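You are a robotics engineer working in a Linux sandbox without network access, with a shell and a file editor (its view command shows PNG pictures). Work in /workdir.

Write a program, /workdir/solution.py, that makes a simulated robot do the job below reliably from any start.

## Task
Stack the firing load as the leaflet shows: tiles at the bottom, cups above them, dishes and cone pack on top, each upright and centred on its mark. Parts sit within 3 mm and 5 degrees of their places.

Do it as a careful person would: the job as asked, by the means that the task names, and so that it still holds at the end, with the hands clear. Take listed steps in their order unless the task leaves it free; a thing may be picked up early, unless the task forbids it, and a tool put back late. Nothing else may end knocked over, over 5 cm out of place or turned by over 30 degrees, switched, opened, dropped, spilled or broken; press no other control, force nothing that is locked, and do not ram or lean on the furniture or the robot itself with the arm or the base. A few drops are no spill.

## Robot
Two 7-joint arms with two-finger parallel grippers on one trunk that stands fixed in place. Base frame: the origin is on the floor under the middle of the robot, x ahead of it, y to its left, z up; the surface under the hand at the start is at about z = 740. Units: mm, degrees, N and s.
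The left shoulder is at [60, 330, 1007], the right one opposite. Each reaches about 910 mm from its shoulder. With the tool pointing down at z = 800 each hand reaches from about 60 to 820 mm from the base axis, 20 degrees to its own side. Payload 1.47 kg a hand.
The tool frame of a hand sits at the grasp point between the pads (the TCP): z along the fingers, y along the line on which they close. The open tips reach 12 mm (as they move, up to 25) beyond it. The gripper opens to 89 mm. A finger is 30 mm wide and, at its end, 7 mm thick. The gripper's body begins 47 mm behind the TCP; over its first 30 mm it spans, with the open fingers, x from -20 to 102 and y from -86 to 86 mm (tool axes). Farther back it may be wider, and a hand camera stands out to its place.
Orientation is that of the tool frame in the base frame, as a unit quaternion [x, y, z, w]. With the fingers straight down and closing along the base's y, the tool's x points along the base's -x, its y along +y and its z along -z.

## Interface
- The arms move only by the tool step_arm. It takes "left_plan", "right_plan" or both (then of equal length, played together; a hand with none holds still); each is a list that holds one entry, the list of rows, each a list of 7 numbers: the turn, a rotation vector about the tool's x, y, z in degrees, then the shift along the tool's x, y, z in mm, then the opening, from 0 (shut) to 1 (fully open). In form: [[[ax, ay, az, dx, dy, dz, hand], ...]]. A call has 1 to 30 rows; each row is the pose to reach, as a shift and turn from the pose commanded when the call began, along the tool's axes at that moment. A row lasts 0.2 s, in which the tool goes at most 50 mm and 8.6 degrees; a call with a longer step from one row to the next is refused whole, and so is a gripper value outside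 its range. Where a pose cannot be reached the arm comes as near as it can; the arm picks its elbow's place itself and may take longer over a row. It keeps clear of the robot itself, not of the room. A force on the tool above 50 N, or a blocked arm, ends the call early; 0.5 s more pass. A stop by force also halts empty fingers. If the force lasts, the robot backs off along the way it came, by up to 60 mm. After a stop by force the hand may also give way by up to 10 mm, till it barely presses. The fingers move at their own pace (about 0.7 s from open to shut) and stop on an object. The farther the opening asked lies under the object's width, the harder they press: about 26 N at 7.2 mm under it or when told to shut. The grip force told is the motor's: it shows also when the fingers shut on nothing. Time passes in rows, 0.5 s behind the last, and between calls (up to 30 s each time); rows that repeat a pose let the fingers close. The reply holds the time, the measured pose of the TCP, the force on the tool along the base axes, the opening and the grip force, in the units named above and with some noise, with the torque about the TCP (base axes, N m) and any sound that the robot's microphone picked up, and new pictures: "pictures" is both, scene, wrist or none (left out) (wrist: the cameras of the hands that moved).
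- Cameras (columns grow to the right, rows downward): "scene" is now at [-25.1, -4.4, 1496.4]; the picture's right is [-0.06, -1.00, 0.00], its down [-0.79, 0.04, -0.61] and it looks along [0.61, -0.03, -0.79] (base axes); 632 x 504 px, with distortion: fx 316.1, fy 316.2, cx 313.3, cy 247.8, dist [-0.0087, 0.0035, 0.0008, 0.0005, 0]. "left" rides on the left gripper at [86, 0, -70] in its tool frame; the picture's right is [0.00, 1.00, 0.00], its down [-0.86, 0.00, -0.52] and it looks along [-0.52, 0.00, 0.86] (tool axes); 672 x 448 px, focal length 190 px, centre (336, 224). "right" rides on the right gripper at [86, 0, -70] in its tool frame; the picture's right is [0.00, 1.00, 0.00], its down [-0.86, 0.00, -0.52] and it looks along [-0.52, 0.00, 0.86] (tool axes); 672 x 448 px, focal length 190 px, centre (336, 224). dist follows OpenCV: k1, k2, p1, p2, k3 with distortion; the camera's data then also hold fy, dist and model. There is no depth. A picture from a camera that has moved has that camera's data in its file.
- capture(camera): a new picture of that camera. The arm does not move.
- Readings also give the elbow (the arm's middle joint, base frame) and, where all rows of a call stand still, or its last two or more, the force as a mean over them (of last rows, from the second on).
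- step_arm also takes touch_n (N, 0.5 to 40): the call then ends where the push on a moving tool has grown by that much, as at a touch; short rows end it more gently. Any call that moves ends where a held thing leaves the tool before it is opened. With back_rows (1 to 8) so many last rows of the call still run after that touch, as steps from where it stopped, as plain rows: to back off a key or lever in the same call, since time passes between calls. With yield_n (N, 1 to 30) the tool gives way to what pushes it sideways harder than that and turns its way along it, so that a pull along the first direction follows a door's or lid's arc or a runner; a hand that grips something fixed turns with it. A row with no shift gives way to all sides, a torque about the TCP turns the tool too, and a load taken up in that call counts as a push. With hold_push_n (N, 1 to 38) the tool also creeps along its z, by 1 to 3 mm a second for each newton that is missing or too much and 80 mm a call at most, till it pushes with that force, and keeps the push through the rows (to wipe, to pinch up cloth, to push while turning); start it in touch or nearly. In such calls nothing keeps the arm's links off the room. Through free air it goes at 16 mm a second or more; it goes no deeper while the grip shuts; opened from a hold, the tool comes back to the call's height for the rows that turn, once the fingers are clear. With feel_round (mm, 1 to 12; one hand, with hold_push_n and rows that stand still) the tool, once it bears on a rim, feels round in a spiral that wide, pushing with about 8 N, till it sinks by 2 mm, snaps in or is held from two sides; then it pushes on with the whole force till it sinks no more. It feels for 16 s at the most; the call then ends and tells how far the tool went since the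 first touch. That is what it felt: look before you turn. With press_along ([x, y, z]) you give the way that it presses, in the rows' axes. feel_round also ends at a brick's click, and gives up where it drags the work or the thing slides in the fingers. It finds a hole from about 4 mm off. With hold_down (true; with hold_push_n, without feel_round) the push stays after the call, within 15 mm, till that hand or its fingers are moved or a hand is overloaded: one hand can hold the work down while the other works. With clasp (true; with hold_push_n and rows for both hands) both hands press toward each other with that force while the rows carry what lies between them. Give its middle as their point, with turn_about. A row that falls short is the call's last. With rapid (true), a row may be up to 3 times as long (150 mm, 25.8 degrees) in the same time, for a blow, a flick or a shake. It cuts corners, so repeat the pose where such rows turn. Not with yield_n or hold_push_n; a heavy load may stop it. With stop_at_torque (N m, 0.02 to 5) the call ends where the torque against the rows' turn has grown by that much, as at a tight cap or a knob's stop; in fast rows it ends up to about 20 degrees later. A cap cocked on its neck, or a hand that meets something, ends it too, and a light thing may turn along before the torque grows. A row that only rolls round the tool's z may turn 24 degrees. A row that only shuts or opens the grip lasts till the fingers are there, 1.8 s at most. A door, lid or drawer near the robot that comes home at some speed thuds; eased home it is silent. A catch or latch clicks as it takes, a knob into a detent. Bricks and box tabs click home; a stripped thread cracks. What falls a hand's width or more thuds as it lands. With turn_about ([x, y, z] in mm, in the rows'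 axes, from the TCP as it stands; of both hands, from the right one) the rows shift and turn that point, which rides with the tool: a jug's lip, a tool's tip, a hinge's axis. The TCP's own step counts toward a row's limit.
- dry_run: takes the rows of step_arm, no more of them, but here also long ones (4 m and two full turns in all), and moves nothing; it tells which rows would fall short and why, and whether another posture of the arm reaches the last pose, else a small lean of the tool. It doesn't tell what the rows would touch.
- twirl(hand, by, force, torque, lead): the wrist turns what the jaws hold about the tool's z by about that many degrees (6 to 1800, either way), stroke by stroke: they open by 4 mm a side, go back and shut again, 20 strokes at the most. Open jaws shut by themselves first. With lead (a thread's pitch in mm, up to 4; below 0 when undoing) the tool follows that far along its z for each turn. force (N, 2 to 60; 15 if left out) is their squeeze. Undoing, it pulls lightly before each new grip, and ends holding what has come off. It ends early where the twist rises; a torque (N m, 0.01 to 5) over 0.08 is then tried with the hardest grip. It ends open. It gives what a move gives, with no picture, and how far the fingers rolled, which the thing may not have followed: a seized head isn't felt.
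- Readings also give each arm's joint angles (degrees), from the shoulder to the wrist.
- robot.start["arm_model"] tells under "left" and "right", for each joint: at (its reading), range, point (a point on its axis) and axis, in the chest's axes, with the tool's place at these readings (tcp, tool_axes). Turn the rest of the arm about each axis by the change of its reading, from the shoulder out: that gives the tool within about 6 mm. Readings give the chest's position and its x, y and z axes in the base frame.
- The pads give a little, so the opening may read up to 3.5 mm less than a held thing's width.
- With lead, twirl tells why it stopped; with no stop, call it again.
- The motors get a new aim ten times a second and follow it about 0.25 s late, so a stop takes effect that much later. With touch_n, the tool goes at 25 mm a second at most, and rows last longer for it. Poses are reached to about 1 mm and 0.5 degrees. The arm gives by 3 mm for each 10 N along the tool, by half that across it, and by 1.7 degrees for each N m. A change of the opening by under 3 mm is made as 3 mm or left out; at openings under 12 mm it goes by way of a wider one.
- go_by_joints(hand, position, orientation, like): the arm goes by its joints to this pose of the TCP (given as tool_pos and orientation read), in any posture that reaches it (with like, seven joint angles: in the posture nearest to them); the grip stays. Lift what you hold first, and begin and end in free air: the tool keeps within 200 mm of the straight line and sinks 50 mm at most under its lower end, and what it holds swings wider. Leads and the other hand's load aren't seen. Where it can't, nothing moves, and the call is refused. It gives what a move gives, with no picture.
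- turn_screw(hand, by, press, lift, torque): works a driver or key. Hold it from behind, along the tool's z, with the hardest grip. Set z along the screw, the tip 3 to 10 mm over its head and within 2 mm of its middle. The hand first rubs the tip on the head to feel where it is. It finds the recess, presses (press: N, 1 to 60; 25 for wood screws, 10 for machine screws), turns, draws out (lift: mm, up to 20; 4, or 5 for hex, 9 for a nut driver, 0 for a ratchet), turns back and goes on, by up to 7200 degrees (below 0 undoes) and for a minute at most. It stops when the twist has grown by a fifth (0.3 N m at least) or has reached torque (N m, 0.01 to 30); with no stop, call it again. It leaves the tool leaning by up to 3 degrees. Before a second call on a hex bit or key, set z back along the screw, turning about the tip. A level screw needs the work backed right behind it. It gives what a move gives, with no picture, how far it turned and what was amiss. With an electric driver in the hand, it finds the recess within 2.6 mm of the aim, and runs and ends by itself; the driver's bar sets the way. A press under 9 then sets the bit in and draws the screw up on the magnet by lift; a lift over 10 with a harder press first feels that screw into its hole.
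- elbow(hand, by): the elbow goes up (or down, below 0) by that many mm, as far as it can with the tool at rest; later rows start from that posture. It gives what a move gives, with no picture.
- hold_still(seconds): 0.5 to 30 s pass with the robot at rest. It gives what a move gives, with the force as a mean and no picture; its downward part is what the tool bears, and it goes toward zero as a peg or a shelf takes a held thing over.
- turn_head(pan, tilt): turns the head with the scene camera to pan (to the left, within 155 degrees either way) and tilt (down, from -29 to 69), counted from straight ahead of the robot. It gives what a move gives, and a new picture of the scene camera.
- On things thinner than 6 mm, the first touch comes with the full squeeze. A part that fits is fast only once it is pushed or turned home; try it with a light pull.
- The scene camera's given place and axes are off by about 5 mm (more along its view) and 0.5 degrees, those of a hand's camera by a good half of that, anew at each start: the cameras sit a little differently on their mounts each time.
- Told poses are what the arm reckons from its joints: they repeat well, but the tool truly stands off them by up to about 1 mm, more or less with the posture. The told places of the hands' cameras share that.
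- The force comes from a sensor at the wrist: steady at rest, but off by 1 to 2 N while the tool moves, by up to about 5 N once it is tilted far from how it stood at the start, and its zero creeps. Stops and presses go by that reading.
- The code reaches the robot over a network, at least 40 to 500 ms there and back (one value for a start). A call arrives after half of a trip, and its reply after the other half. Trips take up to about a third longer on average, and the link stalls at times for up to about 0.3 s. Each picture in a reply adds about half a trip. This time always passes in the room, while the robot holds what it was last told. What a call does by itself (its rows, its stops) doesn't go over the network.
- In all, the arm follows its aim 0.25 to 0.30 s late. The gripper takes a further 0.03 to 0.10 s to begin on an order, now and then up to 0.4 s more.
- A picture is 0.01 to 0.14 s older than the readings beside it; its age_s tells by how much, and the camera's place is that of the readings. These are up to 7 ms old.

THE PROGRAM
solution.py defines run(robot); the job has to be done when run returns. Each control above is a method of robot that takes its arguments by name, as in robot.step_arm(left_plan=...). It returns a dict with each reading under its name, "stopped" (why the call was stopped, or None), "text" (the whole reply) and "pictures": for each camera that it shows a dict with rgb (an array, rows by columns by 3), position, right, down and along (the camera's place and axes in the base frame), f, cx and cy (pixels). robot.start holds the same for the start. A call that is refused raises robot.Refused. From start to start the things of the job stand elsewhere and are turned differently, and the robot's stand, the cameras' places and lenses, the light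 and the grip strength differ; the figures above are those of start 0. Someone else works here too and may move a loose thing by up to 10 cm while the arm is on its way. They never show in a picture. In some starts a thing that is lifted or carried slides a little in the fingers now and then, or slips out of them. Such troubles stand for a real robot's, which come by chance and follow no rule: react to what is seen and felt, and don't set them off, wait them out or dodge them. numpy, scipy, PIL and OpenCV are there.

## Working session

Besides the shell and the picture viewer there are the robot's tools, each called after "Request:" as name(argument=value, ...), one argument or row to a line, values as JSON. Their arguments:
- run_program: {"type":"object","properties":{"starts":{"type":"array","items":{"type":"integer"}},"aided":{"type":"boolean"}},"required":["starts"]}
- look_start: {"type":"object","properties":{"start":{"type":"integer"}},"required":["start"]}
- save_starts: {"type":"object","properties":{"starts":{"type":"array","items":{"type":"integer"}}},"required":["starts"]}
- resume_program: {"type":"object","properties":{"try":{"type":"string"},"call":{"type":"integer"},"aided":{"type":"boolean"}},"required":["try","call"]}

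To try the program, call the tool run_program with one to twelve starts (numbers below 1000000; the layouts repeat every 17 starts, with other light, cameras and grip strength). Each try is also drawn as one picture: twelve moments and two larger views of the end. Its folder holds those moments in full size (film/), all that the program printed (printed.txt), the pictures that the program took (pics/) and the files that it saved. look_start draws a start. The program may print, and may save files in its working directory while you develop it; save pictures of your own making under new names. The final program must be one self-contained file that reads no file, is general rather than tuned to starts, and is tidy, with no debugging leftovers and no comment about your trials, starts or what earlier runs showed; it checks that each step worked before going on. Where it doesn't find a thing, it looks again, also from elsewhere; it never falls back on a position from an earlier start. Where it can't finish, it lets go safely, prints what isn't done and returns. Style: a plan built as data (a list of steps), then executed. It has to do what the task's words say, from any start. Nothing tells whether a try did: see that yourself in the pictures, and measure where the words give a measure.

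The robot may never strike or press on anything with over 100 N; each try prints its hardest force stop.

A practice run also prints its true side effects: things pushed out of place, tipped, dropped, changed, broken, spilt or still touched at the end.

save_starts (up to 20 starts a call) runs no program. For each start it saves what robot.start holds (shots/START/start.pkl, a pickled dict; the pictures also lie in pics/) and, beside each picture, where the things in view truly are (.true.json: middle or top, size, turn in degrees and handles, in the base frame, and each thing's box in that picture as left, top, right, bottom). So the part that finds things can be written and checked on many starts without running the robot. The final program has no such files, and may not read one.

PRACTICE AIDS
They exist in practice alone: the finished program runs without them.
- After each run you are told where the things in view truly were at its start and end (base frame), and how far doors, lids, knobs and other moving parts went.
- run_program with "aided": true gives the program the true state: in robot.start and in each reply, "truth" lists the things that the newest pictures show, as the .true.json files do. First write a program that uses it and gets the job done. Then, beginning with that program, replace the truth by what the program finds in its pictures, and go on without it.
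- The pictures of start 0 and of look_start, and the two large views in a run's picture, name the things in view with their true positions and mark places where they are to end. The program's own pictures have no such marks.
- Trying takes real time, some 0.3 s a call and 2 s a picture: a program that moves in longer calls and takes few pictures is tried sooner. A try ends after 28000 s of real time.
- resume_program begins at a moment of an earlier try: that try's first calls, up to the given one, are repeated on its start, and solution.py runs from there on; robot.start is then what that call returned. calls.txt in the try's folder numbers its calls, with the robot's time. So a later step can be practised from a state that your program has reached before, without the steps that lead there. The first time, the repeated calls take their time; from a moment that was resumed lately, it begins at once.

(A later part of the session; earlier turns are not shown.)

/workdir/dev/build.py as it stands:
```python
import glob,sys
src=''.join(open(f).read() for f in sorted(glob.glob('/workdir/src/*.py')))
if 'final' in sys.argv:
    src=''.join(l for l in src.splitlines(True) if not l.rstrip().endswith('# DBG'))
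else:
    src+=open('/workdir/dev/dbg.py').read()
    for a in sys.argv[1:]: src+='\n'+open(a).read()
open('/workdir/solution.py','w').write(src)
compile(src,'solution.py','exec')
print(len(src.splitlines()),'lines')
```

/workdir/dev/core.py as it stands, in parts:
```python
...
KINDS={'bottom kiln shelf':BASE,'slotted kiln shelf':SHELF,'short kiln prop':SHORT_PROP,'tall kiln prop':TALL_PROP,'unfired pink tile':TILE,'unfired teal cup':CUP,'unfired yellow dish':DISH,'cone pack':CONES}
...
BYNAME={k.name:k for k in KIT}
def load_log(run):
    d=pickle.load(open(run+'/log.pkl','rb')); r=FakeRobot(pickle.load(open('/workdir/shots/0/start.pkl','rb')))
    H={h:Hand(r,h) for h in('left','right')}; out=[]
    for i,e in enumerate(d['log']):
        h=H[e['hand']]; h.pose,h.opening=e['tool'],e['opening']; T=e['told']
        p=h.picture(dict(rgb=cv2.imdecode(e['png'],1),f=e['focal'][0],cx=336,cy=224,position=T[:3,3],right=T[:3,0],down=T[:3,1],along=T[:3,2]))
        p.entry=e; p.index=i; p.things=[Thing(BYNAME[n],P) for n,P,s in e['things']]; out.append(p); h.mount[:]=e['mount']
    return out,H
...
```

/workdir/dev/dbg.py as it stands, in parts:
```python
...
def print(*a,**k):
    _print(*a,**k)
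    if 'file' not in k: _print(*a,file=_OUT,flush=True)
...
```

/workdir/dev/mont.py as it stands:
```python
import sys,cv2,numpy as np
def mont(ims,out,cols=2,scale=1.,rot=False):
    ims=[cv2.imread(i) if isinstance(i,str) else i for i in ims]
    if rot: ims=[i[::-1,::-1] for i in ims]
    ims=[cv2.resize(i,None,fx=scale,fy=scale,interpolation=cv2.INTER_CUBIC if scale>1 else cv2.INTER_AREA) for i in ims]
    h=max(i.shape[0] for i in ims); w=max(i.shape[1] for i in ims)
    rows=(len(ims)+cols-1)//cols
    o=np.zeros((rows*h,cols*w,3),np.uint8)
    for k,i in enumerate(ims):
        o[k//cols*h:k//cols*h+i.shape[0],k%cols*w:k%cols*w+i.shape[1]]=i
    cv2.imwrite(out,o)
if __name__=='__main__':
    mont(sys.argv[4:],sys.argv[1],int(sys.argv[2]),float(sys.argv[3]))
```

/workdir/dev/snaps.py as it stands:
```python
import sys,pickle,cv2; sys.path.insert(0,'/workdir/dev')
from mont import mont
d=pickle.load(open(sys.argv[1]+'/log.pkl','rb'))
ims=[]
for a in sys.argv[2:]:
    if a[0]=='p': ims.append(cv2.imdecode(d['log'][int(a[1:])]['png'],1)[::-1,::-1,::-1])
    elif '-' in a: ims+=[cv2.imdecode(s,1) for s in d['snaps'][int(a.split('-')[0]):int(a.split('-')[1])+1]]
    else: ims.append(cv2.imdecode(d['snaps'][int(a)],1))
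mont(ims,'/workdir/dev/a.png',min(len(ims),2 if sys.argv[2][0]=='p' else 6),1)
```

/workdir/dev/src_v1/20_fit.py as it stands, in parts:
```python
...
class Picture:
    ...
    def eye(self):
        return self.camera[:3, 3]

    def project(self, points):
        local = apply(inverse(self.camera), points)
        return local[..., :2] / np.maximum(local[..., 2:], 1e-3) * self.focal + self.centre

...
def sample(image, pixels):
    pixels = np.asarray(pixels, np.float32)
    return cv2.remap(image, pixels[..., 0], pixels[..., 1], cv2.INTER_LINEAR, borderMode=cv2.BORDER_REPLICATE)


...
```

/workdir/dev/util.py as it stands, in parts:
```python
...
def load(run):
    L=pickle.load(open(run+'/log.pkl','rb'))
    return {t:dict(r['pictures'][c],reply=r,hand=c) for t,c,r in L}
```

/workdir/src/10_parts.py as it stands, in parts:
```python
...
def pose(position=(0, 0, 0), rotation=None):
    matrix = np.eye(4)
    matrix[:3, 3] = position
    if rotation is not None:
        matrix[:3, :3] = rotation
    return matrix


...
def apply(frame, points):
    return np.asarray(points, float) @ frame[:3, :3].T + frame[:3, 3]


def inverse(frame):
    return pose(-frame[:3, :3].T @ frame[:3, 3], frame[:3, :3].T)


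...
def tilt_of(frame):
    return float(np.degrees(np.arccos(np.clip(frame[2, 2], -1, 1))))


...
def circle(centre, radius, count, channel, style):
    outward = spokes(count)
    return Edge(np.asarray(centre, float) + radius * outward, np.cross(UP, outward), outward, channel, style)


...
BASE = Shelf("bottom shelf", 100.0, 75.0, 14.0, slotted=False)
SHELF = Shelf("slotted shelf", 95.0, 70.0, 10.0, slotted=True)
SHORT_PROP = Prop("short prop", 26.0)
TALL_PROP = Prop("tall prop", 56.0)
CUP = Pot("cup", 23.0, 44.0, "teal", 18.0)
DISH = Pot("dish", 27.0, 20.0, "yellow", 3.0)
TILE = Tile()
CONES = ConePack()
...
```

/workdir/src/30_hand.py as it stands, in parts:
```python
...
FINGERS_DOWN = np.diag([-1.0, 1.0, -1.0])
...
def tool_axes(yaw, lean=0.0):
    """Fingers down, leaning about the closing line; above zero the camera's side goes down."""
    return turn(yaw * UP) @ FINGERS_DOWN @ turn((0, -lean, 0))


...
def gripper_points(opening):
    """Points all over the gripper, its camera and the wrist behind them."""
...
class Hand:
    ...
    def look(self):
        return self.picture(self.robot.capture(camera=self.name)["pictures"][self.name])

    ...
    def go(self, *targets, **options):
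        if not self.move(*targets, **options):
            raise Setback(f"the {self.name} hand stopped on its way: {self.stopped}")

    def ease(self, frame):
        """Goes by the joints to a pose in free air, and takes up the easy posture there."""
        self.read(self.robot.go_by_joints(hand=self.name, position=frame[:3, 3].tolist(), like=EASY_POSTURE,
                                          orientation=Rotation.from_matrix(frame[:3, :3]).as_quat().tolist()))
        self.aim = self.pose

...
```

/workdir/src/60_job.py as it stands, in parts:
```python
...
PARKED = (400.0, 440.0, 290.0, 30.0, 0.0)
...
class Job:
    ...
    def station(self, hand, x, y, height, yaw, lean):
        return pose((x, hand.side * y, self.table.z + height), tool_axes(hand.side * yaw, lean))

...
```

```bash
cd /workdir; grep -n "=====" runs/012_start43/notes.txt | tail -6; sed -n '/===== the first tall/,$p' runs/012_start43/notes.txt | grep -v "snap\|candidate" | cut -c1-220 | head -90
```

```text
218:===== the second cup on the middle shelf right 0.09 0.00 345.00 -9.35
243:===== the first tall prop on its spigot left 0.78 0.00 90.00 95.67
268:===== the second tall prop on its spigot left 0.20 0.00 15.00 50.43
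293:===== the third tall prop on its spigot left 0.09 0.00 0.00 5.69
338:===== the top shelf on the tall props left 0.98 0.00 90.99 -174.37
360:===== the cone pack on the top shelf right 0.56 0.00 9.47 -174.40
===== the first tall prop on its spigot left 0.78 0.00 90.00 95.67
measure tall prop [618.93 -53.84 740.27] 0.00 moved [ 0.13 -0.53  0.  ] 0.94 0.94 | true [619.0, -53.0, 776.0] yaw -10.0 tilt 0 d [ 0.1  0.8 -0.3]
measure tall prop [618.81 -53.35 740.27] 0.00 moved [-0.12  0.49  0.  ] 0.70 0.94 | true [619.0, -53.0, 776.0] yaw -10.0 tilt 0 d [ 0.2  0.3 -0.3]
gripped 23.60 [0.1 0.7 0.9] [-0.19  0.03 45.04]
measure tall prop [618.33 -53.46 740.27] 0.00 moved [-0.48 -0.11  0.  ] 0.69 0.50 | true [619.0, -53.0, 776.0] yaw -10.0 tilt 0 d [ 0.7  0.5 -0.3]
in hand [-0.07  0.51 45.04]
hold tall prop [-0.2  -0.    0.26] [-0.61  0.    0.  ] 0.76 0.50 23.60 | true [619.0, -53.0, 791.0] yaw -10.0 tilt 0 d [0.9 0.8 0.1]
hold tall prop [-0.37  0.    0.97] [-0.74  0.    0.  ] 0.70 0.50 23.60 | true [678.0, 21.0, 852.0] yaw -4.0 tilt 0 d [ 1.   0.1 -0.4]
measure slotted shelf [593.89  67.17 780.27] -174.37 moved [ 0.04 -0.51  0.  ] 0.98 0.61 | true [594.0, 68.0, 785.0] yaw -174.0 tilt 0 d [ 0.1  0.8 -0.3]
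hold tall prop [-0.36 -0.    0.87] [-0.48  0.    0.  ] 0.82 0.50 23.60 | true [678.0, 21.0, 835.0] yaw -4.0 tilt 0 d [ 0.7  0.4 -0.3]
measure slotted shelf [593.9   67.16 780.27] -174.52 moved [ 0.02 -0.01  0.  ] 0.94 0.58 | true [594.0, 68.0, 785.0] yaw -174.0 tilt 0 d [ 0.1  0.8 -0.3]
aligned [0.28 0.42 9.  ] [ 0.1  0.3 -0.2]
left stopped: stopped in row 11 (left hand): the force on the tool changed by as much as was asked; the commanded pose now lies on the row's line, as far along as the tool got [677.8  20.5 835.2] [-0.1  0.3  1.2]
down 3.00 [ 0.18  0.42 -0.1 ] [-0.1  0.3  1.2]
measure tall prop [677.5   20.32 790.27] -174.57 moved [0.46 0.16 0.  ] 0.57 0.94 | true [678.0, 21.0, 826.0] yaw -4.0 tilt 0 d [ 0.5  0.7 -0.3]
placed the first tall prop on its spigot (0.48887546787132496, 0.0) true [ 1.   0.8 -0.3] 0
===== the second tall prop on its spigot left 0.20 0.00 15.00 50.43
measure tall prop [456.21 117.5  740.27] 0.00 moved [0.3  0.09 0.  ] 0.88 0.94 | true [456.0, 118.0, 776.0] yaw 76.0 tilt 0 d [-0.2  0.5 -0.3]
measure tall prop [456.04 117.57 740.27] 0.00 moved [-0.16  0.08  0.  ] 0.79 0.94 | true [456.0, 118.0, 776.0] yaw 76.0 tilt 0 d [-0.   0.4 -0.3]
gripped 23.60 [0.2 0.5 0.6] [-0.78 -0.22 46.13]
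measure tall prop [455.33 117.64 740.27] 0.00 moved [-0.71  0.07  0.  ] 0.82 0.52 | true [455.0, 118.0, 776.0] yaw 76.0 tilt 0 d [-0.3  0.4 -0.3]
in hand [-0.12  0.03 46.13]
hold tall prop [-0.15 -0.    1.25] [-0.3   1.14 -0.  ] 0.91 0.53 23.60 | true [456.0, 117.0, 791.0] yaw 76.0 tilt 0 d [ 0.4 -0.   0. ]
hold tall prop [-1.09  0.    0.63] [-0.05  0.21 -0.  ] 0.61 0.53 23.60 | true [522.0, 6.0, 852.0] yaw 112.0 tilt 0 d [0.  0.4 0. ]
measure slotted shelf [593.86  67.3  780.27] -174.26 moved [-0.05  0.14  0.  ] 1.00 0.34 | true [594.0, 68.0, 785.0] yaw -174.0 tilt 0 d [ 0.1  0.7 -0.3]
hold tall prop [-0.39 -0.    1.01] [-0.16  0.59 -0.  ] 0.60 0.53 23.60 | true [522.0, 5.0, 835.0] yaw 112.0 tilt 0 d [ 0.2 -0.1  0. ]
measure slotted shelf [593.58  66.82 780.27] -174.26 moved [-0.28 -0.48  0.  ] 0.95 0.30 | true [594.0, 68.0, 785.0] yaw -174.0 tilt 0 d [ 0.4  1.2 -0.3]
aligned [-0.01  0.28  8.7 ] [-0.2  0.3 -0.2]
left stopped: stopped in row 11 (left hand): the force on the tool changed by as much as was asked; the commanded pose now lies on the row's line, as far along as the tool got [522.3   5.2 836.4] [-0.2  0.3  1. ]
down 3.00 [ 0.59  0.38 -0.  ] [-0.2  0.3  1. ]
measure tall prop [522.12   4.89 790.27] -174.31 moved [0.43 0.16 0.  ] 0.46 0.94 | true [522.0, 5.0, 826.0] yaw 112.0 tilt 0 d [-0.1  0.1 -0.3]
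placed the second tall prop on its spigot (0.45979895463481885, 0.0) true [ 0.3  0.3 -0.3] 0
===== the third tall prop on its spigot left 0.09 0.00 0.00 5.69
measure tall prop [472.31 -73.77 740.27] 0.00 moved [0.35 0.   0.  ] 0.83 0.95 | true [472.0, -74.0, 776.0] yaw -57.0 tilt 0 d [-0.3 -0.2 -0.3]
measure tall prop [471.97 -73.86 740.27] 0.00 moved [-0.34 -0.08  0.  ] 0.82 0.95 | true [472.0, -74.0, 776.0] yaw -57.0 tilt 0 d [ 0.  -0.1 -0.3]
gripped 24.00 [0.3 0.9 0.4] [ 0.55 -0.06 45.64]
measure tall prop [471.7  -73.8  740.27] 0.00 moved [-0.27  0.05  0.  ] 0.80 0.54 | true [472.0, -74.0, 776.0] yaw -57.0 tilt 0 d [ 0.3 -0.2 -0.3]
in hand [ 0.82 -0.   45.64]
hold tall prop [-0.66  0.    0.96] [ 0.    0.68 -0.  ] 0.88 0.54 24.00 | true [472.0, -74.0, 791.0] yaw -57.0 tilt 0 d [ 0.8 -0.1 -0.5]
hold tall prop [-0.97  0.    0.97] [ 0.    0.81 -0.  ] 0.58 0.54 24.00 | true [589.0, 120.0, 851.0] yaw -51.0 tilt 0 d [ 0.5  0.1 -0.7]
measure slotted shelf [594.32  67.27 780.27] -174.38 moved [0.75 0.45 0.  ] 0.96 0.65 | true [594.0, 68.0, 785.0] yaw -174.0 tilt 0 d [-0.3  0.7 -0.3]
hold tall prop [-0.91  0.    1.56] [ 0.    0.88 -0.  ] 0.76 0.54 24.00 | true [589.0, 121.0, 835.0] yaw -51.0 tilt 0 d [-0.1  0.5 -0.4]
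measure slotted shelf [594.27  67.37 780.27] -174.38 moved [-0.05  0.1   0.  ] 0.92 0.59 | true [594.0, 68.0, 785.0] yaw -174.0 tilt 0 d [-0.3  0.6 -0.3]
aligned [-0.31  0.    9.1 ] [-0.2 -0.1 -0.2]
left stopped: stopped in row 7 (left hand): the force on the tool changed by as much as was asked; the commanded pose now lies on the row's line, as far along as the tool got [589.8 120.3 840. ] [0.2 0.1 0.2]
down 3.00 [-0.61 -0.3   4.1 ] [0.2 0.1 0.2]
left stopped: stopped in row 9 (left hand): the force on the tool changed by as much as was asked; the commanded pose now lies on the row's line, as far along as the tool got [589.8 120.2 835.8] [-0.2  0.2  1.4]
down 8.00 [-0.61 -0.4  -0.1 ] [-0.2  0.2  1.4]
EARLY tall prop then -0.10000000000013642 [-0.2  0.2  1.4]
measure tall prop [589.01 119.51 790.27] -174.43 moved [-0.4  -0.98  0.  ] 0.42 0.95 | true [589.0, 120.0, 826.0] yaw -51.0 tilt 0 d [-0.   0.5 -0.3]
placed the third tall prop on its spigot (1.0615697356503113, 0.0) true [-0.4 -0.5 -0.3] 0
measure slotted shelf [594.01  67.22 780.27] -174.32 moved [-0.27 -0.15  0.  ] 0.99 1.53 | true [594.0, 67.0, 785.0] yaw -174.0 tilt 0 d [-0.  -0.2 -0.3]
measure cup [653.11  71.66 790.27] -174.37 moved [ 0.04 -0.23  0.  ] 0.88 1.54 | true [653.0, 72.0, 812.0] yaw -115.0 tilt 0 d [-0.1  0.3 -0.3]
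  confirm the first cup on the middle shelf True (0.7265026377683488, 0.0)
measure cup [536.61  60.72 790.27] -174.37 moved [ 0.49 -0.17  0.  ] 0.93 1.69 | true [537.0, 61.0, 812.0] yaw -121.0 tilt 0 d [ 0.4  0.3 -0.3]
  confirm the second cup on the middle shelf True (0.9439201158694467, 0.0)
measure tall prop [677.21  20.29 790.27] -174.37 moved [-0.55 -0.38  0.  ] 0.66 1.89 | true [678.0, 21.0, 826.0] yaw -4.0 tilt 0 d [ 0.8  0.7 -0.3]
  confirm the first tall prop on its spigot True (0.2401318614120178, 0.0)
measure tall prop [522.5    5.3  790.27] -174.37 moved [ 0.01 -0.07  0.  ] 0.48 1.89 | true [522.0, 6.0, 826.0] yaw 112.0 tilt 0 d [-0.5  0.7 -0.3]
  confirm the second tall prop on its spigot True (0.45089375633738304, 0.0)
measure tall prop [589.17 119.83 790.27] -174.37 moved [0.48 0.47 0.  ] 0.58 1.81 | true [589.0, 120.0, 826.0] yaw -51.0 tilt 0 d [-0.2  0.2 -0.3]
  confirm the third tall prop on its spigot True (0.5189753648615488, 0.0)
===== the top shelf on the tall props left 0.98 0.00 90.99 -174.37
measure slotted shelf [650.37 305.55 740.27] 90.92 moved [-0.21  0.27  0.  ] 1.00 0.88 | true [651.0, 306.0, 745.0] yaw 91.0 tilt 0 d [ 0.6  0.5 -0.3]
measure slotted shelf [650.13 305.6  740.27] 90.97 moved [-0.24  0.06  0.  ] 1.00 0.78 | true [651.0, 306.0, 745.0] yaw 91.0 tilt 0 d [ 0.9  0.4 -0.3]
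gripped 24.00 [-0.1  0.6  0.4] [ 0.39  0.3  27.64]
measure slotted shelf [649.71 305.51 740.27] 91.02 moved [-0.42 -0.09  0.  ] 0.99 0.74 | true [650.0, 306.0, 745.0] yaw 91.0 tilt 0 d [ 0.3  0.5 -0.3]
in hand [ 0.47  0.72 27.64]
hold slotted shelf [-0.27  0.   -0.17] [-0.   -0.05 -0.  ] 0.89 0.74 24.00 | true [650.0, 306.0, 760.0] yaw 91.0 tilt 0 d [0.4 0.7 0.2]
hold slotted shelf [-0.38  0.   -0.39] [-0.   -0.13 -0.  ] 0.94 0.73 24.00 | true [594.0, 67.0, 887.0] yaw -174.0 tilt 0 d [-0.2  0.7  0.3]
hold slotted shelf [-0.4 -0.  -0.6] [-0.   -0.13 -0.  ] 0.94 0.73 24.00 | true [594.0, 68.0, 870.0] yaw -174.0 tilt 0 d [-0.1  1.4  0.1]
aligned [-0.24 -0.05 18.6 ] [-0.5  0.3 -3.8]
left stopped: stopped in row 20 (left hand): the force on the tool changed by as much as was asked; the commanded pose now lies on the row's line, as far along as the tool got [593.9  67.3 873.8] [-0.3  0.  -2.6]
down 3.00 [ 0.06 -0.05 -0.1 ] [-0.3  0.  -2.6]
measure slotted shelf [593.72  65.39 846.27] -174.10 moved [-0.66 -1.21  0.  ] 0.24 0.89 | true [593.0, 79.0, 841.0] yaw -174.0 tilt 12 d [ -0.7  13.6 -10.3]
placed the top shelf on the tall props (0.0, 0.0) true [ -1.4  12.4 -10.3] 12
OFF the top shelf on the tall props [ -1.4  12.4 -10.3] 12 [0. 0.]
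===== the cone pack on the top shelf right 0.56 0.00 9.47 -174.40
measure cone pack [391.28 -39.4  740.27] 9.19 moved [0.36 0.52 0.  ] 0.94 0.95 | true [391.0, -40.0, 758.0] yaw 9.0 tilt 0 d [-0.3 -0.6 -0.3]
measure cone pack [391.6  -39.35 740.27] 9.08 moved [0.32 0.06 0.  ] 0.92 0.95 | true [391.0, -40.0, 758.0] yaw 9.0 tilt 0 d [-0.6 -0.7 -0.3]
gripped 18.00 [ 0.3 -0.1  0.2] [-0.01 -0.01 28.53]
measure cone pack [391.56 -38.88 740.27] 10.08 moved [-0.05  0.47  0.  ] 0.75 0.32 | true [391.0, -40.0, 758.0] yaw 9.0 tilt 0 d [-0.6 -1.1 -0.3]
in hand [-0.04  0.46 28.54]
hold cone pack [ 1.54  0.   -0.53] [0.06 3.92 0.01] 0.95 0.36 18.00 | true [391.0, -39.0, 773.0] yaw 9.0 tilt 0 d [-0.8 -0.1  0.3]
hold cone pack [-1.03  0.    0.58] [0.05 2.91 0.01] 0.68 0.34 18.00 | true [599.0, 13.0, 894.0] yaw -175.0 tilt 0 d [ 0.2  0.  -0.3]
measure slotted shelf [596.02  71.81 846.27] -176.96 moved [1.64 5.21 0.  ] 0.25 0.75 | true [593.0, 79.0, 841.0] yaw -174.0 tilt 12 d [ -3.    7.2 -10.3]
SETBACK the cone pack on the top shelf - the stack is not where it was
right stopped: stopped in row 20 (right hand): the force on the tool changed by as much as was asked; the commanded pose now lies on the row's line, as far along as the tool got [520.  -79.7 768.3] [0.6 0.2 0.4]
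down 3.00 [ 0.05  0.82 -0.5 ] [0.6 0.2 0.4]
measure cone pack [519.42 -79.6  740.27] -1.29 moved [-0.58  0.4   0.  ] 1.00 0.95 | true [520.0, -80.0, 758.0] yaw -1.0 tilt 0 d [ 0.6 -0.4 -0.3]
```

```bash
cd /workdir; cat > dev/holds.py <<'EOF'
import sys,pickle,numpy as np
sys.path.insert(0,'/workdir/dev')
from core import *
HALF={BASE:10,SHELF:5,SHORT_PROP:21,TALL_PROP:36,TILE:4.2,CUP:22,DISH:10,CONES:18}
def carries(run):
    log=pickle.load(open(run+'/log.pkl','rb'))['log']; cur=None
    for i,e in enumerate(log):
        if e['tag']=='gripped': cur=[]; kind=BYNAME[e['things'][e['thing']][0]]
        if cur is None: continue
        ts=[t for t in e['truth'] if KINDS.get(t['name']) is kind]
        if ts:
            t=min(ts,key=lambda t:np.linalg.norm(t['centre']-e['tool'][:3,3]))
            cur.append((i,e['tag'],apply(inverse(e['tool']),t['centre']),t['tilt'],e['opening'],t,e))
        if e['tag'] in('down','dropped'): yield kind,cur; cur=None
if __name__=='__main__':
  for run in sys.argv[1:]:
    n=0
    for kind,c in carries(run):
        n+=1
        d=np.array([x[2]-c[0][2] for x in c])
        if np.abs(d).max()>2.1 or max(x[3] for x in c)>1:
            print(run[-7:],n,kind.name,c[0][0],c[0][6]['hand'][0],'lean%d'%tilt_of(c[0][6]['tool']@pose(rotation=FINGERS_DOWN)),'w%.1f'%c[0][4],*['| %s %s t%d w%.1f'%(x[1][:4],np.round(x[2]-c[0][2],1),x[3],x[4]) for x in c[1:]])
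EOF
python3 dev/holds.py runs/012_* | cut -c1-250
```

```text
start34 2 tile 36 r lean0 w46.0 | lift [0.8 0.1 0.5] t0 w46.0 | over [0.6 0.1 3.1] t1 w46.0 | alig [0.1 0.4 3.2] t1 w46.0 | down [0.6 0.7 2.7] t1 w46.0
start34 12 slotted shelf 120 l lean14 w23.9 | lift [ 0.4  0.3 -0. ] t0 w23.9 | over [2.3 0.1 7. ] t8 w23.9 | alig [2.9 0.5 7.2] t8 w23.9 | down [1.1 0.3 5.8] t1 w23.9
start37 7 cup 77 r lean0 w44.9 | lift [ 0.8 -1.   0.2] t0 w44.9 | drop [ 58.9 -85.6  70.9] t87 w24.8
start37 8 cup 102 r lean0 w45.2 | lift [-0.1  0.   0. ] t0 w45.2 | over [ 0.3 -1.2 21.8] t1 w45.2 | alig [-0.1 -1.4 21. ] t1 w45.2 | down [ 0.3 -0.8 21.8] t1 w45.2
start38 1 tile 14 l lean0 w45.8 | lift [0.7 0.  1.3] t0 w45.8 | over [0.7 0.4 4.7] t1 w45.5 | alig [0.3 0.3 5.4] t1 w45.1 | down [-0.3  0.5  4.9] t1 w45.1
start38 4 short prop 39 l lean0 w23.4 | lift [ 0.5 -0.  -0.6] t0 w23.4 | over [ 1.7 -2.7 -0.9] t0 w23.4 | alig [ 1.7 -2.8 -1.5] t0 w23.4 | down [ 1.8 -1.7 -1.5] t0 w23.4
start38 6 slotted shelf 57 l lean0 w24.1 | lift [ 0.2 -0.4  0.5] t0 w24.1 | over [1.9 0.  0.3] t0 w24.1 | alig [2.7 0.9 0. ] t0 w24.1 | down [2.9 0.3 0.8] t0 w24.1
start38 9 tall prop 81 l lean0 w24.1 | lift [0.8 0.  0. ] t0 w24.1 | over [-0.5 -1.1 -1.4] t1 w24.1 | alig [-0.2 -2.1 -0.6] t0 w24.1 | down [-0.2 -0.9 -0.8] t0 w24.1
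start38 14 cone pack 121 l lean0 w17.8 | lift [-0.1  0.9  0.4] t0 w17.8 | over [1.2 2.6 1.4] t0 w17.8 | alig [1.1 2.9 1.3] t1 w17.8 | down [0.7 2.  1.3] t0 w17.8
start39 12 slotted shelf 106 l lean0 w24.1 | lift [-0.2  0.1  0.1] t0 w24.1 | over [-2.1  2.6  3.2] t1 w24.1 | alig [-2.5  2.2  3.3] t1 w24.1 | down [-2.5  2.3  3.8] t0 w24.1
start40 6 slotted shelf 56 l lean0 w24.0 | lift [ 0.2 -0.4  0.6] t0 w24.0 | over [-0.1  0.2  2.9] t0 w24.0 | alig [-0.   0.2  2.2] t0 w24.0 | down [-0.  -0.2  2.7] t0 w24.0
start41 5 short prop 46 l lean0 w24.0 | lift [ 0.1 -0.1  0.1] t0 w24.0 | over [ 1.5 -0.5 -0.4] t2 w24.0 | alig [ 1.4 -1.  -0.1] t2 w24.0 | down [ 0.9 -0.7  0.3] t2 w24.0
start41 11 tall prop 96 l lean0 w24.0 | lift [ 0.3 -0.2 -0.1] t0 w24.0 | over [0.4 0.3 3.4] t0 w23.6 | alig [0.7 0.3 3.4] t0 w23.6 | down [ 1.2 -0.6  3.4] t0 w23.6
start41 14 dish 135 r lean0 w52.0 | lift [ 0.3 -0.2  0.6] t0 w52.0 | over [ 0.8 -0.3 -3.1] t1 w51.6 | alig [ 0.  -0.2 -2.6] t1 w51.6 | down [ 0.2 -0.1 -3.4] t1 w51.6
start45 2 tile 22 l lean0 w45.9 | lift [ 0.1 -0.2  1.1] t0 w45.9 | over [ 1.6 -0.2 -0.2] t0 w45.9 | alig [ 1.6 -0.3  0.6] t0 w45.9 | down [ 2.2 -0.4 -0. ] t0 w45.9
start45 9 tall prop 94 l lean0 w24.1 | lift [-0.2 -0.6  0.3] t0 w24.1 | over [0.4 0.3 0. ] t0 w24.1 | alig [ 1.  -0.4  3.1] t0 w23.5 | down [0.4 0.1 3.7] t0 w23.5
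start45 11 tall prop 110 l lean0 w23.5 | lift [-0.1  0.3  0.3] t0 w23.5 | over [-0.7  0.   3.8] t0 w23.5 | alig [-1.   0.7  4.5] t0 w23.5 | stuc [-1.   0.7  3.8] t0 w23.5 | down [-1.1  0.4  4. ] t0 w23.5
start45 12 slotted shelf 121 l lean0 w24.1 | lift [ 0.5  0.3 -0.5] t0 w24.1 | over [3.  0.5 4.9] t0 w24.1 | alig [2.9 0.1 4.7] t0 w24.1 | down [2.4 0.3 4.8] t0 w24.1
start45 13 cone pack 129 l lean14 w18.0 | lift [-0.2 -0.2 -0.5] t0 w18.0 | over [ 2.5 -0.3  2.8] t1 w18.0 | alig [ 2.6 -0.5  2.8] t1 w18.0 | down [ 2.6 -0.8  3. ] t1 w18.0
```

```bash
cd /workdir; sed -n '/===== the cone pack/,$p' runs/012_start34/notes.txt | grep -v "snap\|candidate" | cut -c1-260 | head -12; echo; sed -n '/===== the cone pack/,$p' runs/012_start45/notes.txt | grep -v "snap\|candidate" | cut -c1-220 | head -22; python3 dev/snaps.py runs/012_start37 p78 p79 p103 p104
```

```text
===== the cone pack on the top shelf left 0.80 0.00 1.36 87.82
measure cone pack [516.97  17.19 739.8 ] 1.71 moved [ 1.08 -0.17  0.  ] 0.60 0.95 | true [516.0, 17.0, 758.0] yaw 1.0 tilt 0 d [-1.  -0.2  0.2]
left stopped: stopped in row 10 (left hand): the force on the tool changed by as much as was asked; the commanded pose now lies on the row's line, as far along as the tool got [517.4  16.1 774.1] [0.  0.  0.4]
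SETBACK the cone pack on the top shelf - the fingers met something on the way down to the cone pack
measure slotted shelf [638.05 -75.9  845.8 ] 87.62 moved [-1.07 -0.34  0.  ] 0.92 4.32 | true [638.0, -75.0, 851.0] yaw 88.0 tilt 0 d [-0.   0.9  0.2]
stock dict_values([0, 0, 0, 0, 0, 0, 0, 0])
===== the cone pack on the top shelf left 0.80 0.00 1.62 87.82
measure cone pack [516.86  17.29 739.8 ] 1.79 moved [ 0.98 -0.04  0.  ] 0.66 0.95 | true [516.0, 17.0, 758.0] yaw 1.0 tilt 0 d [-0.9 -0.3  0.2]
left stopped: stopped in row 10 (left hand): the force on the tool changed by as much as was asked; the commanded pose now lies on the row's line, as far along as the tool got [516.9  16.9 774.1] [-0.5  0.1  0.4]
SETBACK the cone pack on the top shelf - the fingers met something on the way down to the cone pack
measure slotted shelf [638.14 -75.73 845.8 ] 87.63 moved [0.09 0.17 0.  ] 0.89 4.32 | true [638.0, -75.0, 851.0] yaw 88.0 tilt 0 d [-0.1  0.7  0.2]
stock dict_values([0, 0, 0, 0, 0, 0, 0, 0])

===== the cone pack on the top shelf left 8.53 -14.00 89.91 -107.68
measure cone pack [432.61 -41.55 740.53] 89.96 moved [1.38 0.2  0.  ] 0.89 0.95 | true [432.0, -41.0, 758.0] yaw 90.0 tilt 0 d [-0.6  0.6 -0.5]
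measure cone pack [432.26 -42.02 740.53] 89.86 moved [-0.35 -0.47  0.  ] 0.91 0.95 | true [432.0, -41.0, 758.0] yaw 90.0 tilt 0 d [-0.3  1.  -0.5]
gripped 18.00 [ 0.5 -0.7  0.9] [-1.26 -0.41 31.52]
measure cone pack [431.49 -41.92 740.53] 89.51 moved [-0.77  0.09  0.  ] 0.79 0.34 | true [432.0, -41.0, 758.0] yaw 90.0 tilt 0 d [ 0.5  0.9 -0.5]
in hand [-1.35  0.36 31.5 ]
hold cone pack [-0.47  0.    0.72] [-0.02  2.35  0.  ] 0.76 0.30 18.00 | true [432.0, -41.0, 773.0] yaw 90.0 tilt 0 d [ 0.7  1.2 -0.1]
hold cone pack [ 4.77  0.   -4.25] [-0.03  3.78  0.  ] 0.63 0.41 18.00 | true [650.0, 41.0, 892.0] yaw -107.0 tilt 1 d [-0.1  2.4 -2.6]
SLID cone pack pic 131 over [ 1.5 -0.8  3.1] 1 -107.0
measure slotted shelf [600.48  54.56 846.53] -107.57 moved [-0.27  0.29  0.  ] 0.99 0.70 | true [600.0, 55.0, 851.0] yaw -107.0 tilt 0 d [-0.5  0.4 -0.5]
hold cone pack [ 2.38  0.   -3.75] [-0.07  9.82  0.01] 0.68 0.38 18.00 | true [650.0, 39.0, 878.0] yaw -107.0 tilt 1 d [-0.2  0.1  0. ]
measure slotted shelf [600.69  54.43 846.53] -107.53 moved [ 0.21 -0.12  0.  ] 0.99 0.69 | true [600.0, 55.0, 851.0] yaw -107.0 tilt 0 d [-0.7  0.6 -0.5]
aligned [-0.12  0.13  3.45] [ 0.8 -0.9  0.2]
left stopped: stopped in row 7 (left hand): the force on the tool changed by as much as was asked; the commanded pose now lies on the row's line, as far along as the tool got [648.3  30.3 889.6] [ 0.4 -0.4  1.1]
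down 3.00 [ 0.18 -0.07 -0.45] [ 0.4 -0.4  1.1]
measure cone pack [650.71  36.76 856.53] -106.82 moved [ 0.42 -1.99  0.  ] 0.81 0.95 | true [650.0, 38.0, 874.0] yaw -107.0 tilt 0 d [-0.7  1.2 -0.5]
placed the cone pack on the top shelf (2.0302900360407303, 0.7942467003347247) true [-0.3 -0.7 -0.5] 0
===== the first dish on the top shelf left 0.75 8.00 345.00 -2.61
SETBACK the first dish on the top shelf - the left hand has no free way
Traceback (most recent call last):
  File "solution.py", line 1504, in run
    job.place(step) if isinstance(step, Place) else job.review(step)
```

View /workdir/dev/a.png

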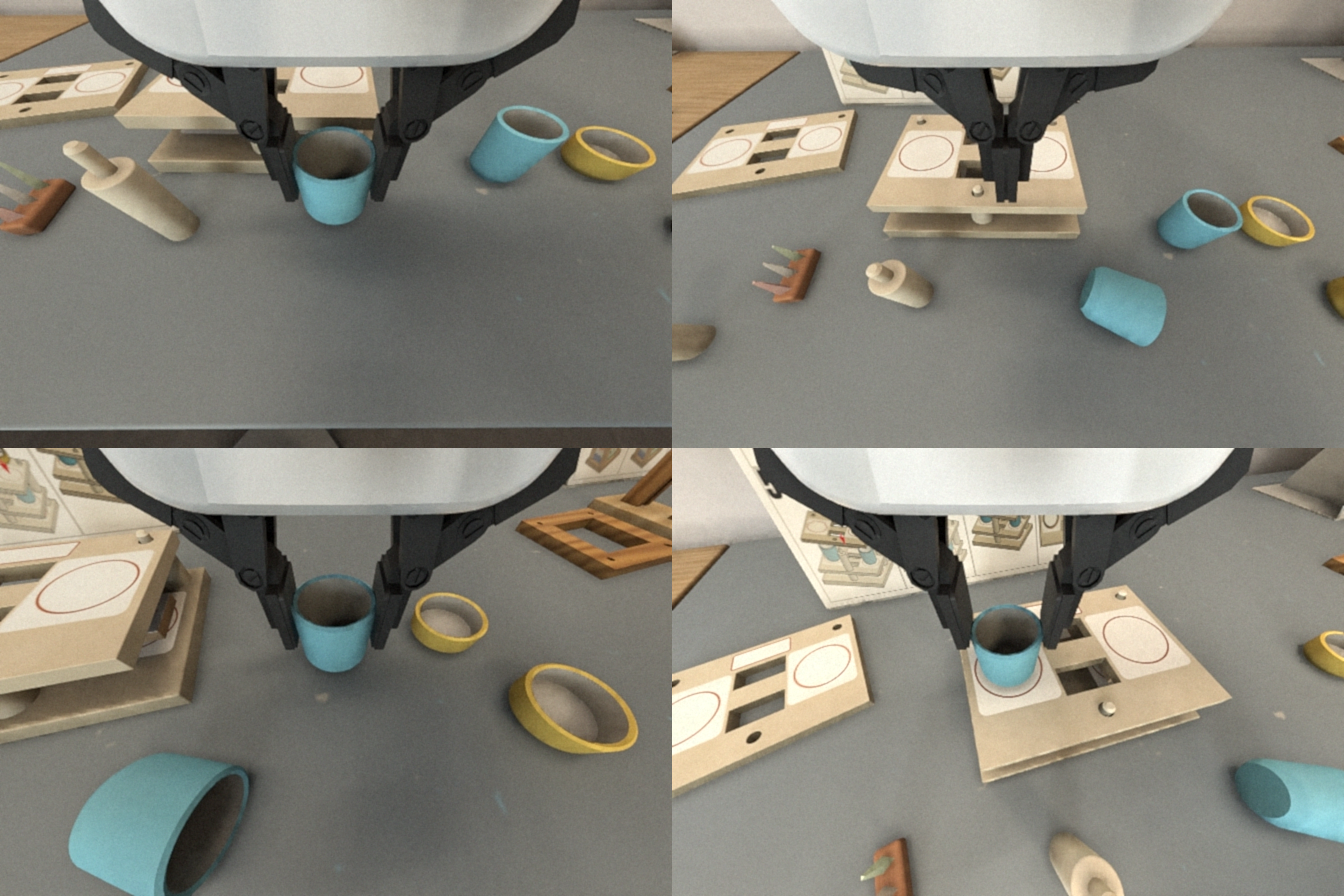

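```bash
cd /workdir; cat > dev/ex6.py <<'EOF'
def _run(robot):
    job=Job(robot); L,R=job.hands
    for h in job.hands: h.ease(job.station(h,*PARKED))
    out=[]
    # the right camera looks level toward +y at the left hand
    eye_tool=pose((430,-200,1010),tool_axes(90,-59))
    R.go(eye_tool)
    for opening in (88.7,38):
      L.asked=opening
      for yaw in (0,90,180,270):
        L.go(pose((430,130,950),tool_axes(yaw,0)))
        p=R.look(); out.append(L.pose.copy())
    _pk.dump(out,open('left.pkl','wb'))
    print(R.joints,L.joints)
    print(robot.dry_run(left_plan=[[[0,0,0,0,0,10,1],[0,0,0,900,0,10,1]]]))
EOF
python3 dev/build.py dev/ex6.py
```

```text
1615 lines
```

Request:
run_program(
  starts=[0],
  aided=true,
)

```text
start 0: the program ran to its end; ended at 53 s after 22 calls; force stops 0; side effects: none; picture: runs/013_start0/film.png
truly, at the start (base frame, mm): bottom kiln shelf middle [638.0, -74.0, 750.0], turned 88.0 degrees; unfired pink tile middle [497.0, -259.0, 744.0], turned 92.0 degrees; unfired pink tile middle [548.0, -435.0, 744.0], turned -68.0 degrees; short kiln prop middle [639.0, 164.0, 761.0], turned 167.0 degrees; short kiln prop middle [487.0, 87.0, 761.0], turned -170.0 degrees; short kiln prop middle [421.0, 86.0, 761.0], turned -56.0 degrees; slotted kiln shelf middle [631.0, 293.0, 745.0], turned -11.0 degrees; unfired teal cup middle [516.0, -89.0, 762.0], turned -83.0 degrees; unfired teal cup middle [566.0, -257.0, 762.0], turned 107.0 degrees; tall kiln prop middle [386.0, 172.0, 776.0], turned -58.0 degrees; tall kiln prop middle [452.0, 358.0, 776.0], turned 141.0 degrees; tall kiln prop middle [568.0, 134.0, 776.0], turned -58.0 degrees; slotted kiln shelf middle [778.0, -327.0, 745.0], turned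 -5.0 degrees; unfired yellow dish middle [557.0, -341.0, 750.0], turned -26.0 degrees; unfired yellow dish middle [660.0, -467.0, 750.0], turned -46.0 degrees; cone pack middle [516.0, 17.0, 758.0], turned 1.0 degrees
truly, at the end (base frame, mm): bottom kiln shelf middle [638.0, -74.0, 750.0], turned 88.0 degrees; unfired pink tile middle [497.0, -259.0, 744.0], turned 92.0 degrees; unfired pink tile middle [548.0, -435.0, 744.0], turned -68.0 degrees; short kiln prop middle [639.0, 164.0, 761.0], turned 167.0 degrees; short kiln prop middle [487.0, 87.0, 761.0], turned -170.0 degrees; short kiln prop middle [421.0, 86.0, 761.0], turned -56.0 degrees; slotted kiln shelf middle [631.0, 293.0, 745.0], turned -11.0 degrees; unfired teal cup middle [516.0, -89.0, 762.0], turned -83.0 degrees; unfired teal cup middle [566.0, -257.0, 762.0], turned 107.0 degrees; tall kiln prop middle [386.0, 172.0, 776.0], turned -58.0 degrees; tall kiln prop middle [452.0, 358.0, 776.0], turned 141.0 degrees; tall kiln prop middle [568.0, 134.0, 776.0], turned -58.0 degrees; slotted kiln shelf middle [778.0, -327.0, 745.0], turned -5.0 degrees; unfired yellow dish middle [557.0, -341.0, 750.0], turned -26.0 degrees; unfired yellow dish middle [660.0, -467.0, 750.0], turned -46.0 degrees; cone pack middle [516.0, 17.0, 758.0], turned 1.0 degrees
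 2 (row 2: the arm is stretched; short by 108.0 mm and 0.0 degrees; no clear posture reaches the last pose from here)', 'truth': [{'name': 'bottom kiln shelf', 'centre': [638.0, -74.0, 750.0], 'size': [200.0, 150.0, 20.0], 'yaw': 88.0, 'tilt': 0, 'foot_top_z': [740.0, 760.0]}, {'name': 'unfired pink tile', 'centre': [497.0, -259.0, 744.0], 'size': [46.0, 46.0, 9.0], 'yaw': 92.0, 'tilt': 0, 'foot_top_z': [740.0, 749.0]}, {'name': 'unfired pink tile', 'centre': [548.0, -435.0, 744.0], 'size': [46.0, 46.0, 9.0], 'yaw': -68.0, 'tilt': 0, 'foot_top_z': [740.0, 749.0]}, {'name': 'short kiln prop', 'centre': [639.0, 164.0, 761.0], 'size': [24.0, 24.0, 42.0], 'yaw': 167.0, 'tilt': 0, 'foot_top_z': [740.0, 782.0]}, {'name': 'short kiln prop', 'centre': [487.0, 87.0, 761.0], 'size': [24.0, 24.0, 42.0], 'yaw': -170.0, 'tilt': 0, 'foot_top_z': [740.0, 782.0]}, {'name': 'short kiln prop', 'centre': [421.0, 86.0, 761.0], 'size': [24.0, 24.0, 42.0], 'yaw': -56.0, 'tilt': 0, 'foot_top_z': [740.0, 782.0]}, {'name': 'slotted kiln shelf', 'centre': [631.0, 293.0, 745.0], 'size': [190.0, 140.0, 10.0], 'yaw': -11.0, 'tilt': 0, 'foot_top_z': [740.0, 750.0]}, {'name': 'unfired teal cup', 'centre': [516.0, -89.0, 762.0], 'size': [46.0, 46.0, 44.0], 'yaw': -83.0, 'tilt': 0, 'foot_top_z': [740.0, 784.0]}, {'name': 'unfired teal cup', 'centre': [566.0, -257.0, 762.0], 'size': [46.0, 46.0, 44.0], 'yaw': 107.0, 'tilt': 0, 'foot_top_z': [740.0, 784.0]}, {'name': 'tall kiln prop', 'centre': [386.0, 172.0, 776.0], 'size': [24.0, 24.0, 72.0], 'yaw': -58.0, 'tilt': 0, 'foot_top_z': [740.0, 812.0]}, {'name': 'tall kiln prop', 'centre': [452.0, 358.0, 776.0], 'size': [24.0, 24.0, 72.0], 'yaw': 141.0, 'tilt': 0, 'foot_top_z': [740.0, 812.0]}, {'name': 'tall kiln prop', 'centre': [568.0, 134.0, 776.0], 'size':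 [24.0, 24.0, 72.0], 'yaw': -58.0, 'tilt': 0, 'foot_top_z': [740.0, 812.0]}, {'name': 'slotted kiln shelf', 'centre': [778.0, -327.0, 745.0], 'size': [190.0, 140.0, 10.0], 'yaw': -5.0, 'tilt': 0, 'foot_top_z': [740.0, 750.0]}, {'name': 'unfired yellow dish', 'centre': [557.0, -341.0, 750.0], 'size': [54.0, 54.0, 20.0], 'yaw': -26.0, 'tilt': 0, 'foot_top_z': [740.0, 760.0]}, {'name': 'unfired yellow dish', 'centre': [660.0, -467.0, 750.0], 'size': [54.0, 54.0, 20.0], 'yaw': -46.0, 'tilt': 0, 'foot_top_z': [740.0, 760.0]}, {'name': 'cone pack', 'centre': [516.0, 17.0, 758.0], 'size': [48.0, 18.0, 36.0], 'yaw': 1.0, 'tilt': 0, 'foot_top_z': [740.0, 776.0]}], 'pictures': {}}
cpu 0 pictures 8
```

```bash
cd /workdir; head -c 700 runs/013_start0/printed.txt; cat > dev/body.py <<'EOF'
import sys; sys.path.insert(0,'/workdir/dev')
from core import *
P,H=load_log('runs/013_start0'); L=pickle.load(open('runs/013_start0/left.pkl','rb'))
ims=[]
for i in (0,1,4,5):
    p,T=P[i],L[i]
    # rectify onto the vertical plane through the tool's axis
    u=np.arange(-150,150,.5); v=np.arange(1300,910,-.5)
    G=np.stack(np.broadcast_arrays(T[0,3]+u[None],T[1,3],v[:,None]),-1)
    im=sample(p.rgb,p.project(G))[:,:,::-1].copy()
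    pts=apply(T,gripper_points(88.7 if i<4 else 38)); px=p.project(pts)
    ray=pts-p.eye; q=p.eye+ray*((T[1,3]-p.eye[1])/ray[:,1:2])
    for a in q: cv2.circle(im,(int((a[0]-T[0,3]+150)*2),int((1300-a[2])*2)),2,(0,0,255),-1)
    for z in range(0,351,50): cv2.line(im,(0,(350-z)*2),(600,(350-z)*2),(0,200,0),1); cv2.putText(im,str(z),(2,(350-z)*2+12),0,.45,(0,255,255))
    for x in range(-100,101,50): cv2.line(im,((x+150)*2,0),((x+150)*2,780),(0,200,0),1)
    ims.append(im); print(p.eye,T[:3,3])
mont(ims[:3]+ims[3:],'dev/a.png',4,0.75)
EOF
python3 dev/body.py
```

```text
[-113.7, -12.6, 155.7, 107.7, -36.8, 103.4, 136.6] [-113.8, 10.4, 143.8, 128.9, -7.0, 59.6, 124.0]
{'stopped': None, 'text': 'left hand would fall short: row 2 (row 2: the arm is stretched; short by 108.0 mm and 0.0 degrees; no clear posture reaches the last pose from here)', 'left hand would fall short': 'row 2 (row 2: the arm is stretched; short by 108.0 mm and 0.0 degrees; no clear posture reaches the last pose from here)', 'truth': [{'name': 'bottom kiln shelf', 'centre': [638.0, -74.0, 750.0], 'size': [200.0, 150.0, 20.0], 'yaw': 88.0, 'tilt': 0, 'foot_top_z': [740.0, 760.0]}, {'name': 'unfired pink tile', 'centre': [497.0, -259.0, 744.0], 'size': [46.0, 46.0, 9.0], 'yaw': 92.0, 'tilt':[ 430.4 -184.8 1120.9] [428.8 128.5 950.4]
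[ 430.4 -184.8 1120.9] [428.9 130.  950.3]
[ 430.4 -184.8 1120.9] [430.2 129.7 949.7]
[ 430.4 -184.8 1120.9] [430.  130.1 949.8]
```

View /workdir/dev/a.png

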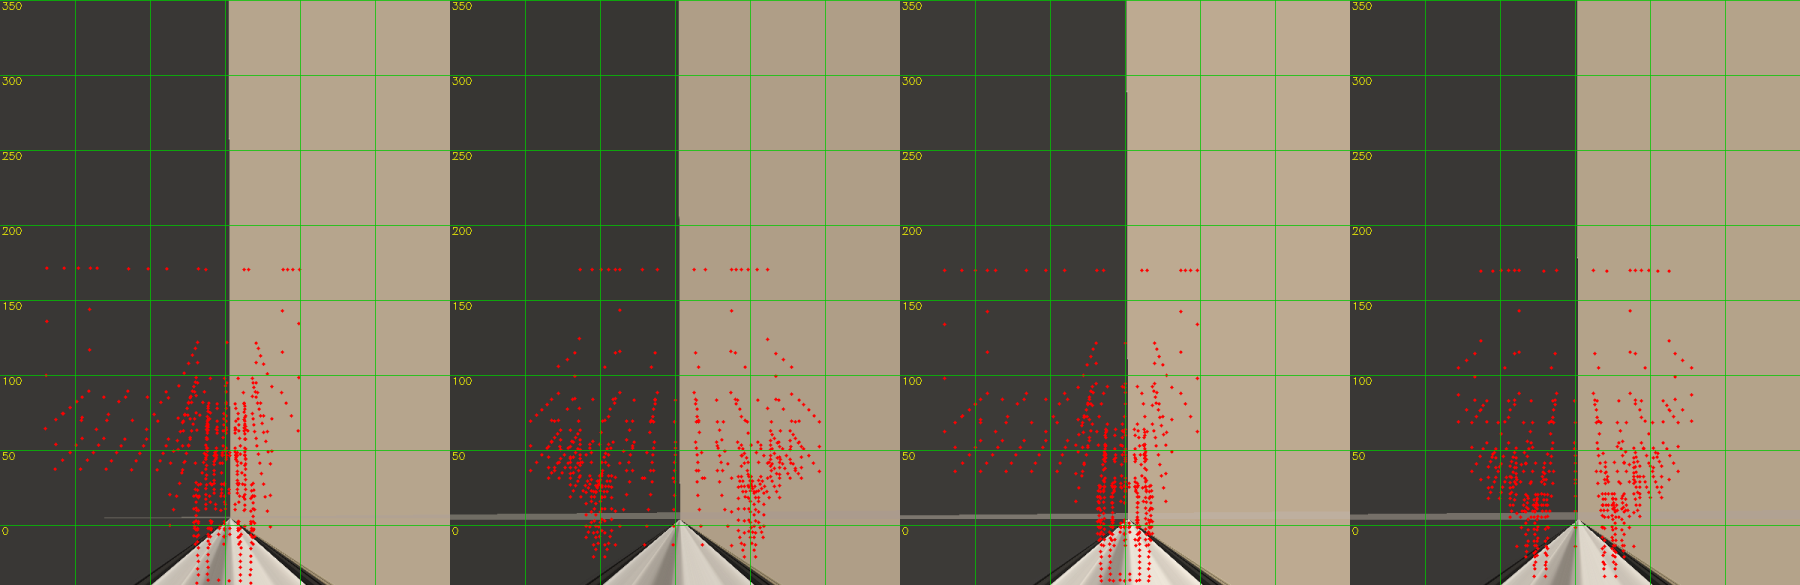

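```bash
cd /workdir; sed -i 's/pose((430,-200,1010),tool_axes(90,-59))/pose((430,-130,1090),tool_axes(90,59))/; /dry_run/d' dev/ex6.py; python3 dev/build.py dev/ex6.py; sed -i 's/013_start0/014_start0/g' dev/body.py
```

```text
1614 lines
```

Request:
run_program(
  starts=[0],
  aided=true,
)

```text
start 0: the program ran to its end; ended at 53 s after 21 calls; force stops 0; side effects: none; picture: runs/014_start0/film.png
truly, at the start (base frame, mm): bottom kiln shelf middle [638.0, -74.0, 750.0], turned 88.0 degrees; unfired pink tile middle [497.0, -259.0, 744.0], turned 92.0 degrees; unfired pink tile middle [548.0, -435.0, 744.0], turned -68.0 degrees; short kiln prop middle [639.0, 164.0, 761.0], turned 167.0 degrees; short kiln prop middle [487.0, 87.0, 761.0], turned -170.0 degrees; short kiln prop middle [421.0, 86.0, 761.0], turned -56.0 degrees; slotted kiln shelf middle [631.0, 293.0, 745.0], turned -11.0 degrees; unfired teal cup middle [516.0, -89.0, 762.0], turned -83.0 degrees; unfired teal cup middle [566.0, -257.0, 762.0], turned 107.0 degrees; tall kiln prop middle [386.0, 172.0, 776.0], turned -58.0 degrees; tall kiln prop middle [452.0, 358.0, 776.0], turned 141.0 degrees; tall kiln prop middle [568.0, 134.0, 776.0], turned -58.0 degrees; slotted kiln shelf middle [778.0, -327.0, 745.0], turned -5.0 degrees; unfired yellow dish middle [557.0, -341.0, 750.0], turned -26.0 degrees; unfired yellow dish middle [660.0, -467.0, 750.0], turned -46.0 degrees; cone pack middle [516.0, 17.0, 758.0], turned 1.0 degrees
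truly, at the end (base frame, mm): bottom kiln shelf middle [638.0, -74.0, 750.0], turned 88.0 degrees; unfired pink tile middle [497.0, -259.0, 744.0], turned 92.0 degrees; unfired pink tile middle [548.0, -435.0, 744.0], turned -68.0 degrees; short kiln prop middle [639.0, 164.0, 761.0], turned 167.0 degrees; short kiln prop middle [487.0, 87.0, 761.0], turned -170.0 degrees; short kiln prop middle [421.0, 86.0, 761.0], turned -56.0 degrees; slotted kiln shelf middle [631.0, 293.0, 745.0], turned -11.0 degrees; unfired teal cup middle [516.0, -89.0, 762.0], turned -83.0 degrees; unfired teal cup middle [566.0, -257.0, 762.0], turned 107.0 degrees; tall kiln prop middle [386.0, 172.0, 776.0], turned -58.0 degrees; tall kiln prop middle [452.0, 358.0, 776.0], turned 141.0 degrees; tall kiln prop middle [568.0, 134.0, 776.0], turned -58.0 degrees; slotted kiln shelf middle [778.0, -327.0, 745.0], turned -5.0 degrees; unfired yellow dish middle [557.0, -341.0, 750.0], turned -26.0 degrees; unfired yellow dish middle [660.0, -467.0, 750.0], turned -46.0 degrees; cone pack middle [516.0, 17.0, 758.0], turned 1.0 degrees
[-141.1, 23.9, 147.9, 133.5, 51.0, 66.9, 77.0] [-113.3, 10.1, 143.4, 128.6, -7.1, 59.7, 123.9]
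cpu 0 pictures 8
```

```bash
cd /workdir; python3 dev/body.py
```

```text
[ 430.6 -235.4 1053. ] [428.7 128.7 950.5]
[ 430.6 -235.4 1053. ] [429.  129.8 949.5]
[ 430.6 -235.4 1053. ] [429.4 130.3 949.7]
[ 430.6 -235.4 1053. ] [429.6 129.7 950.3]
```

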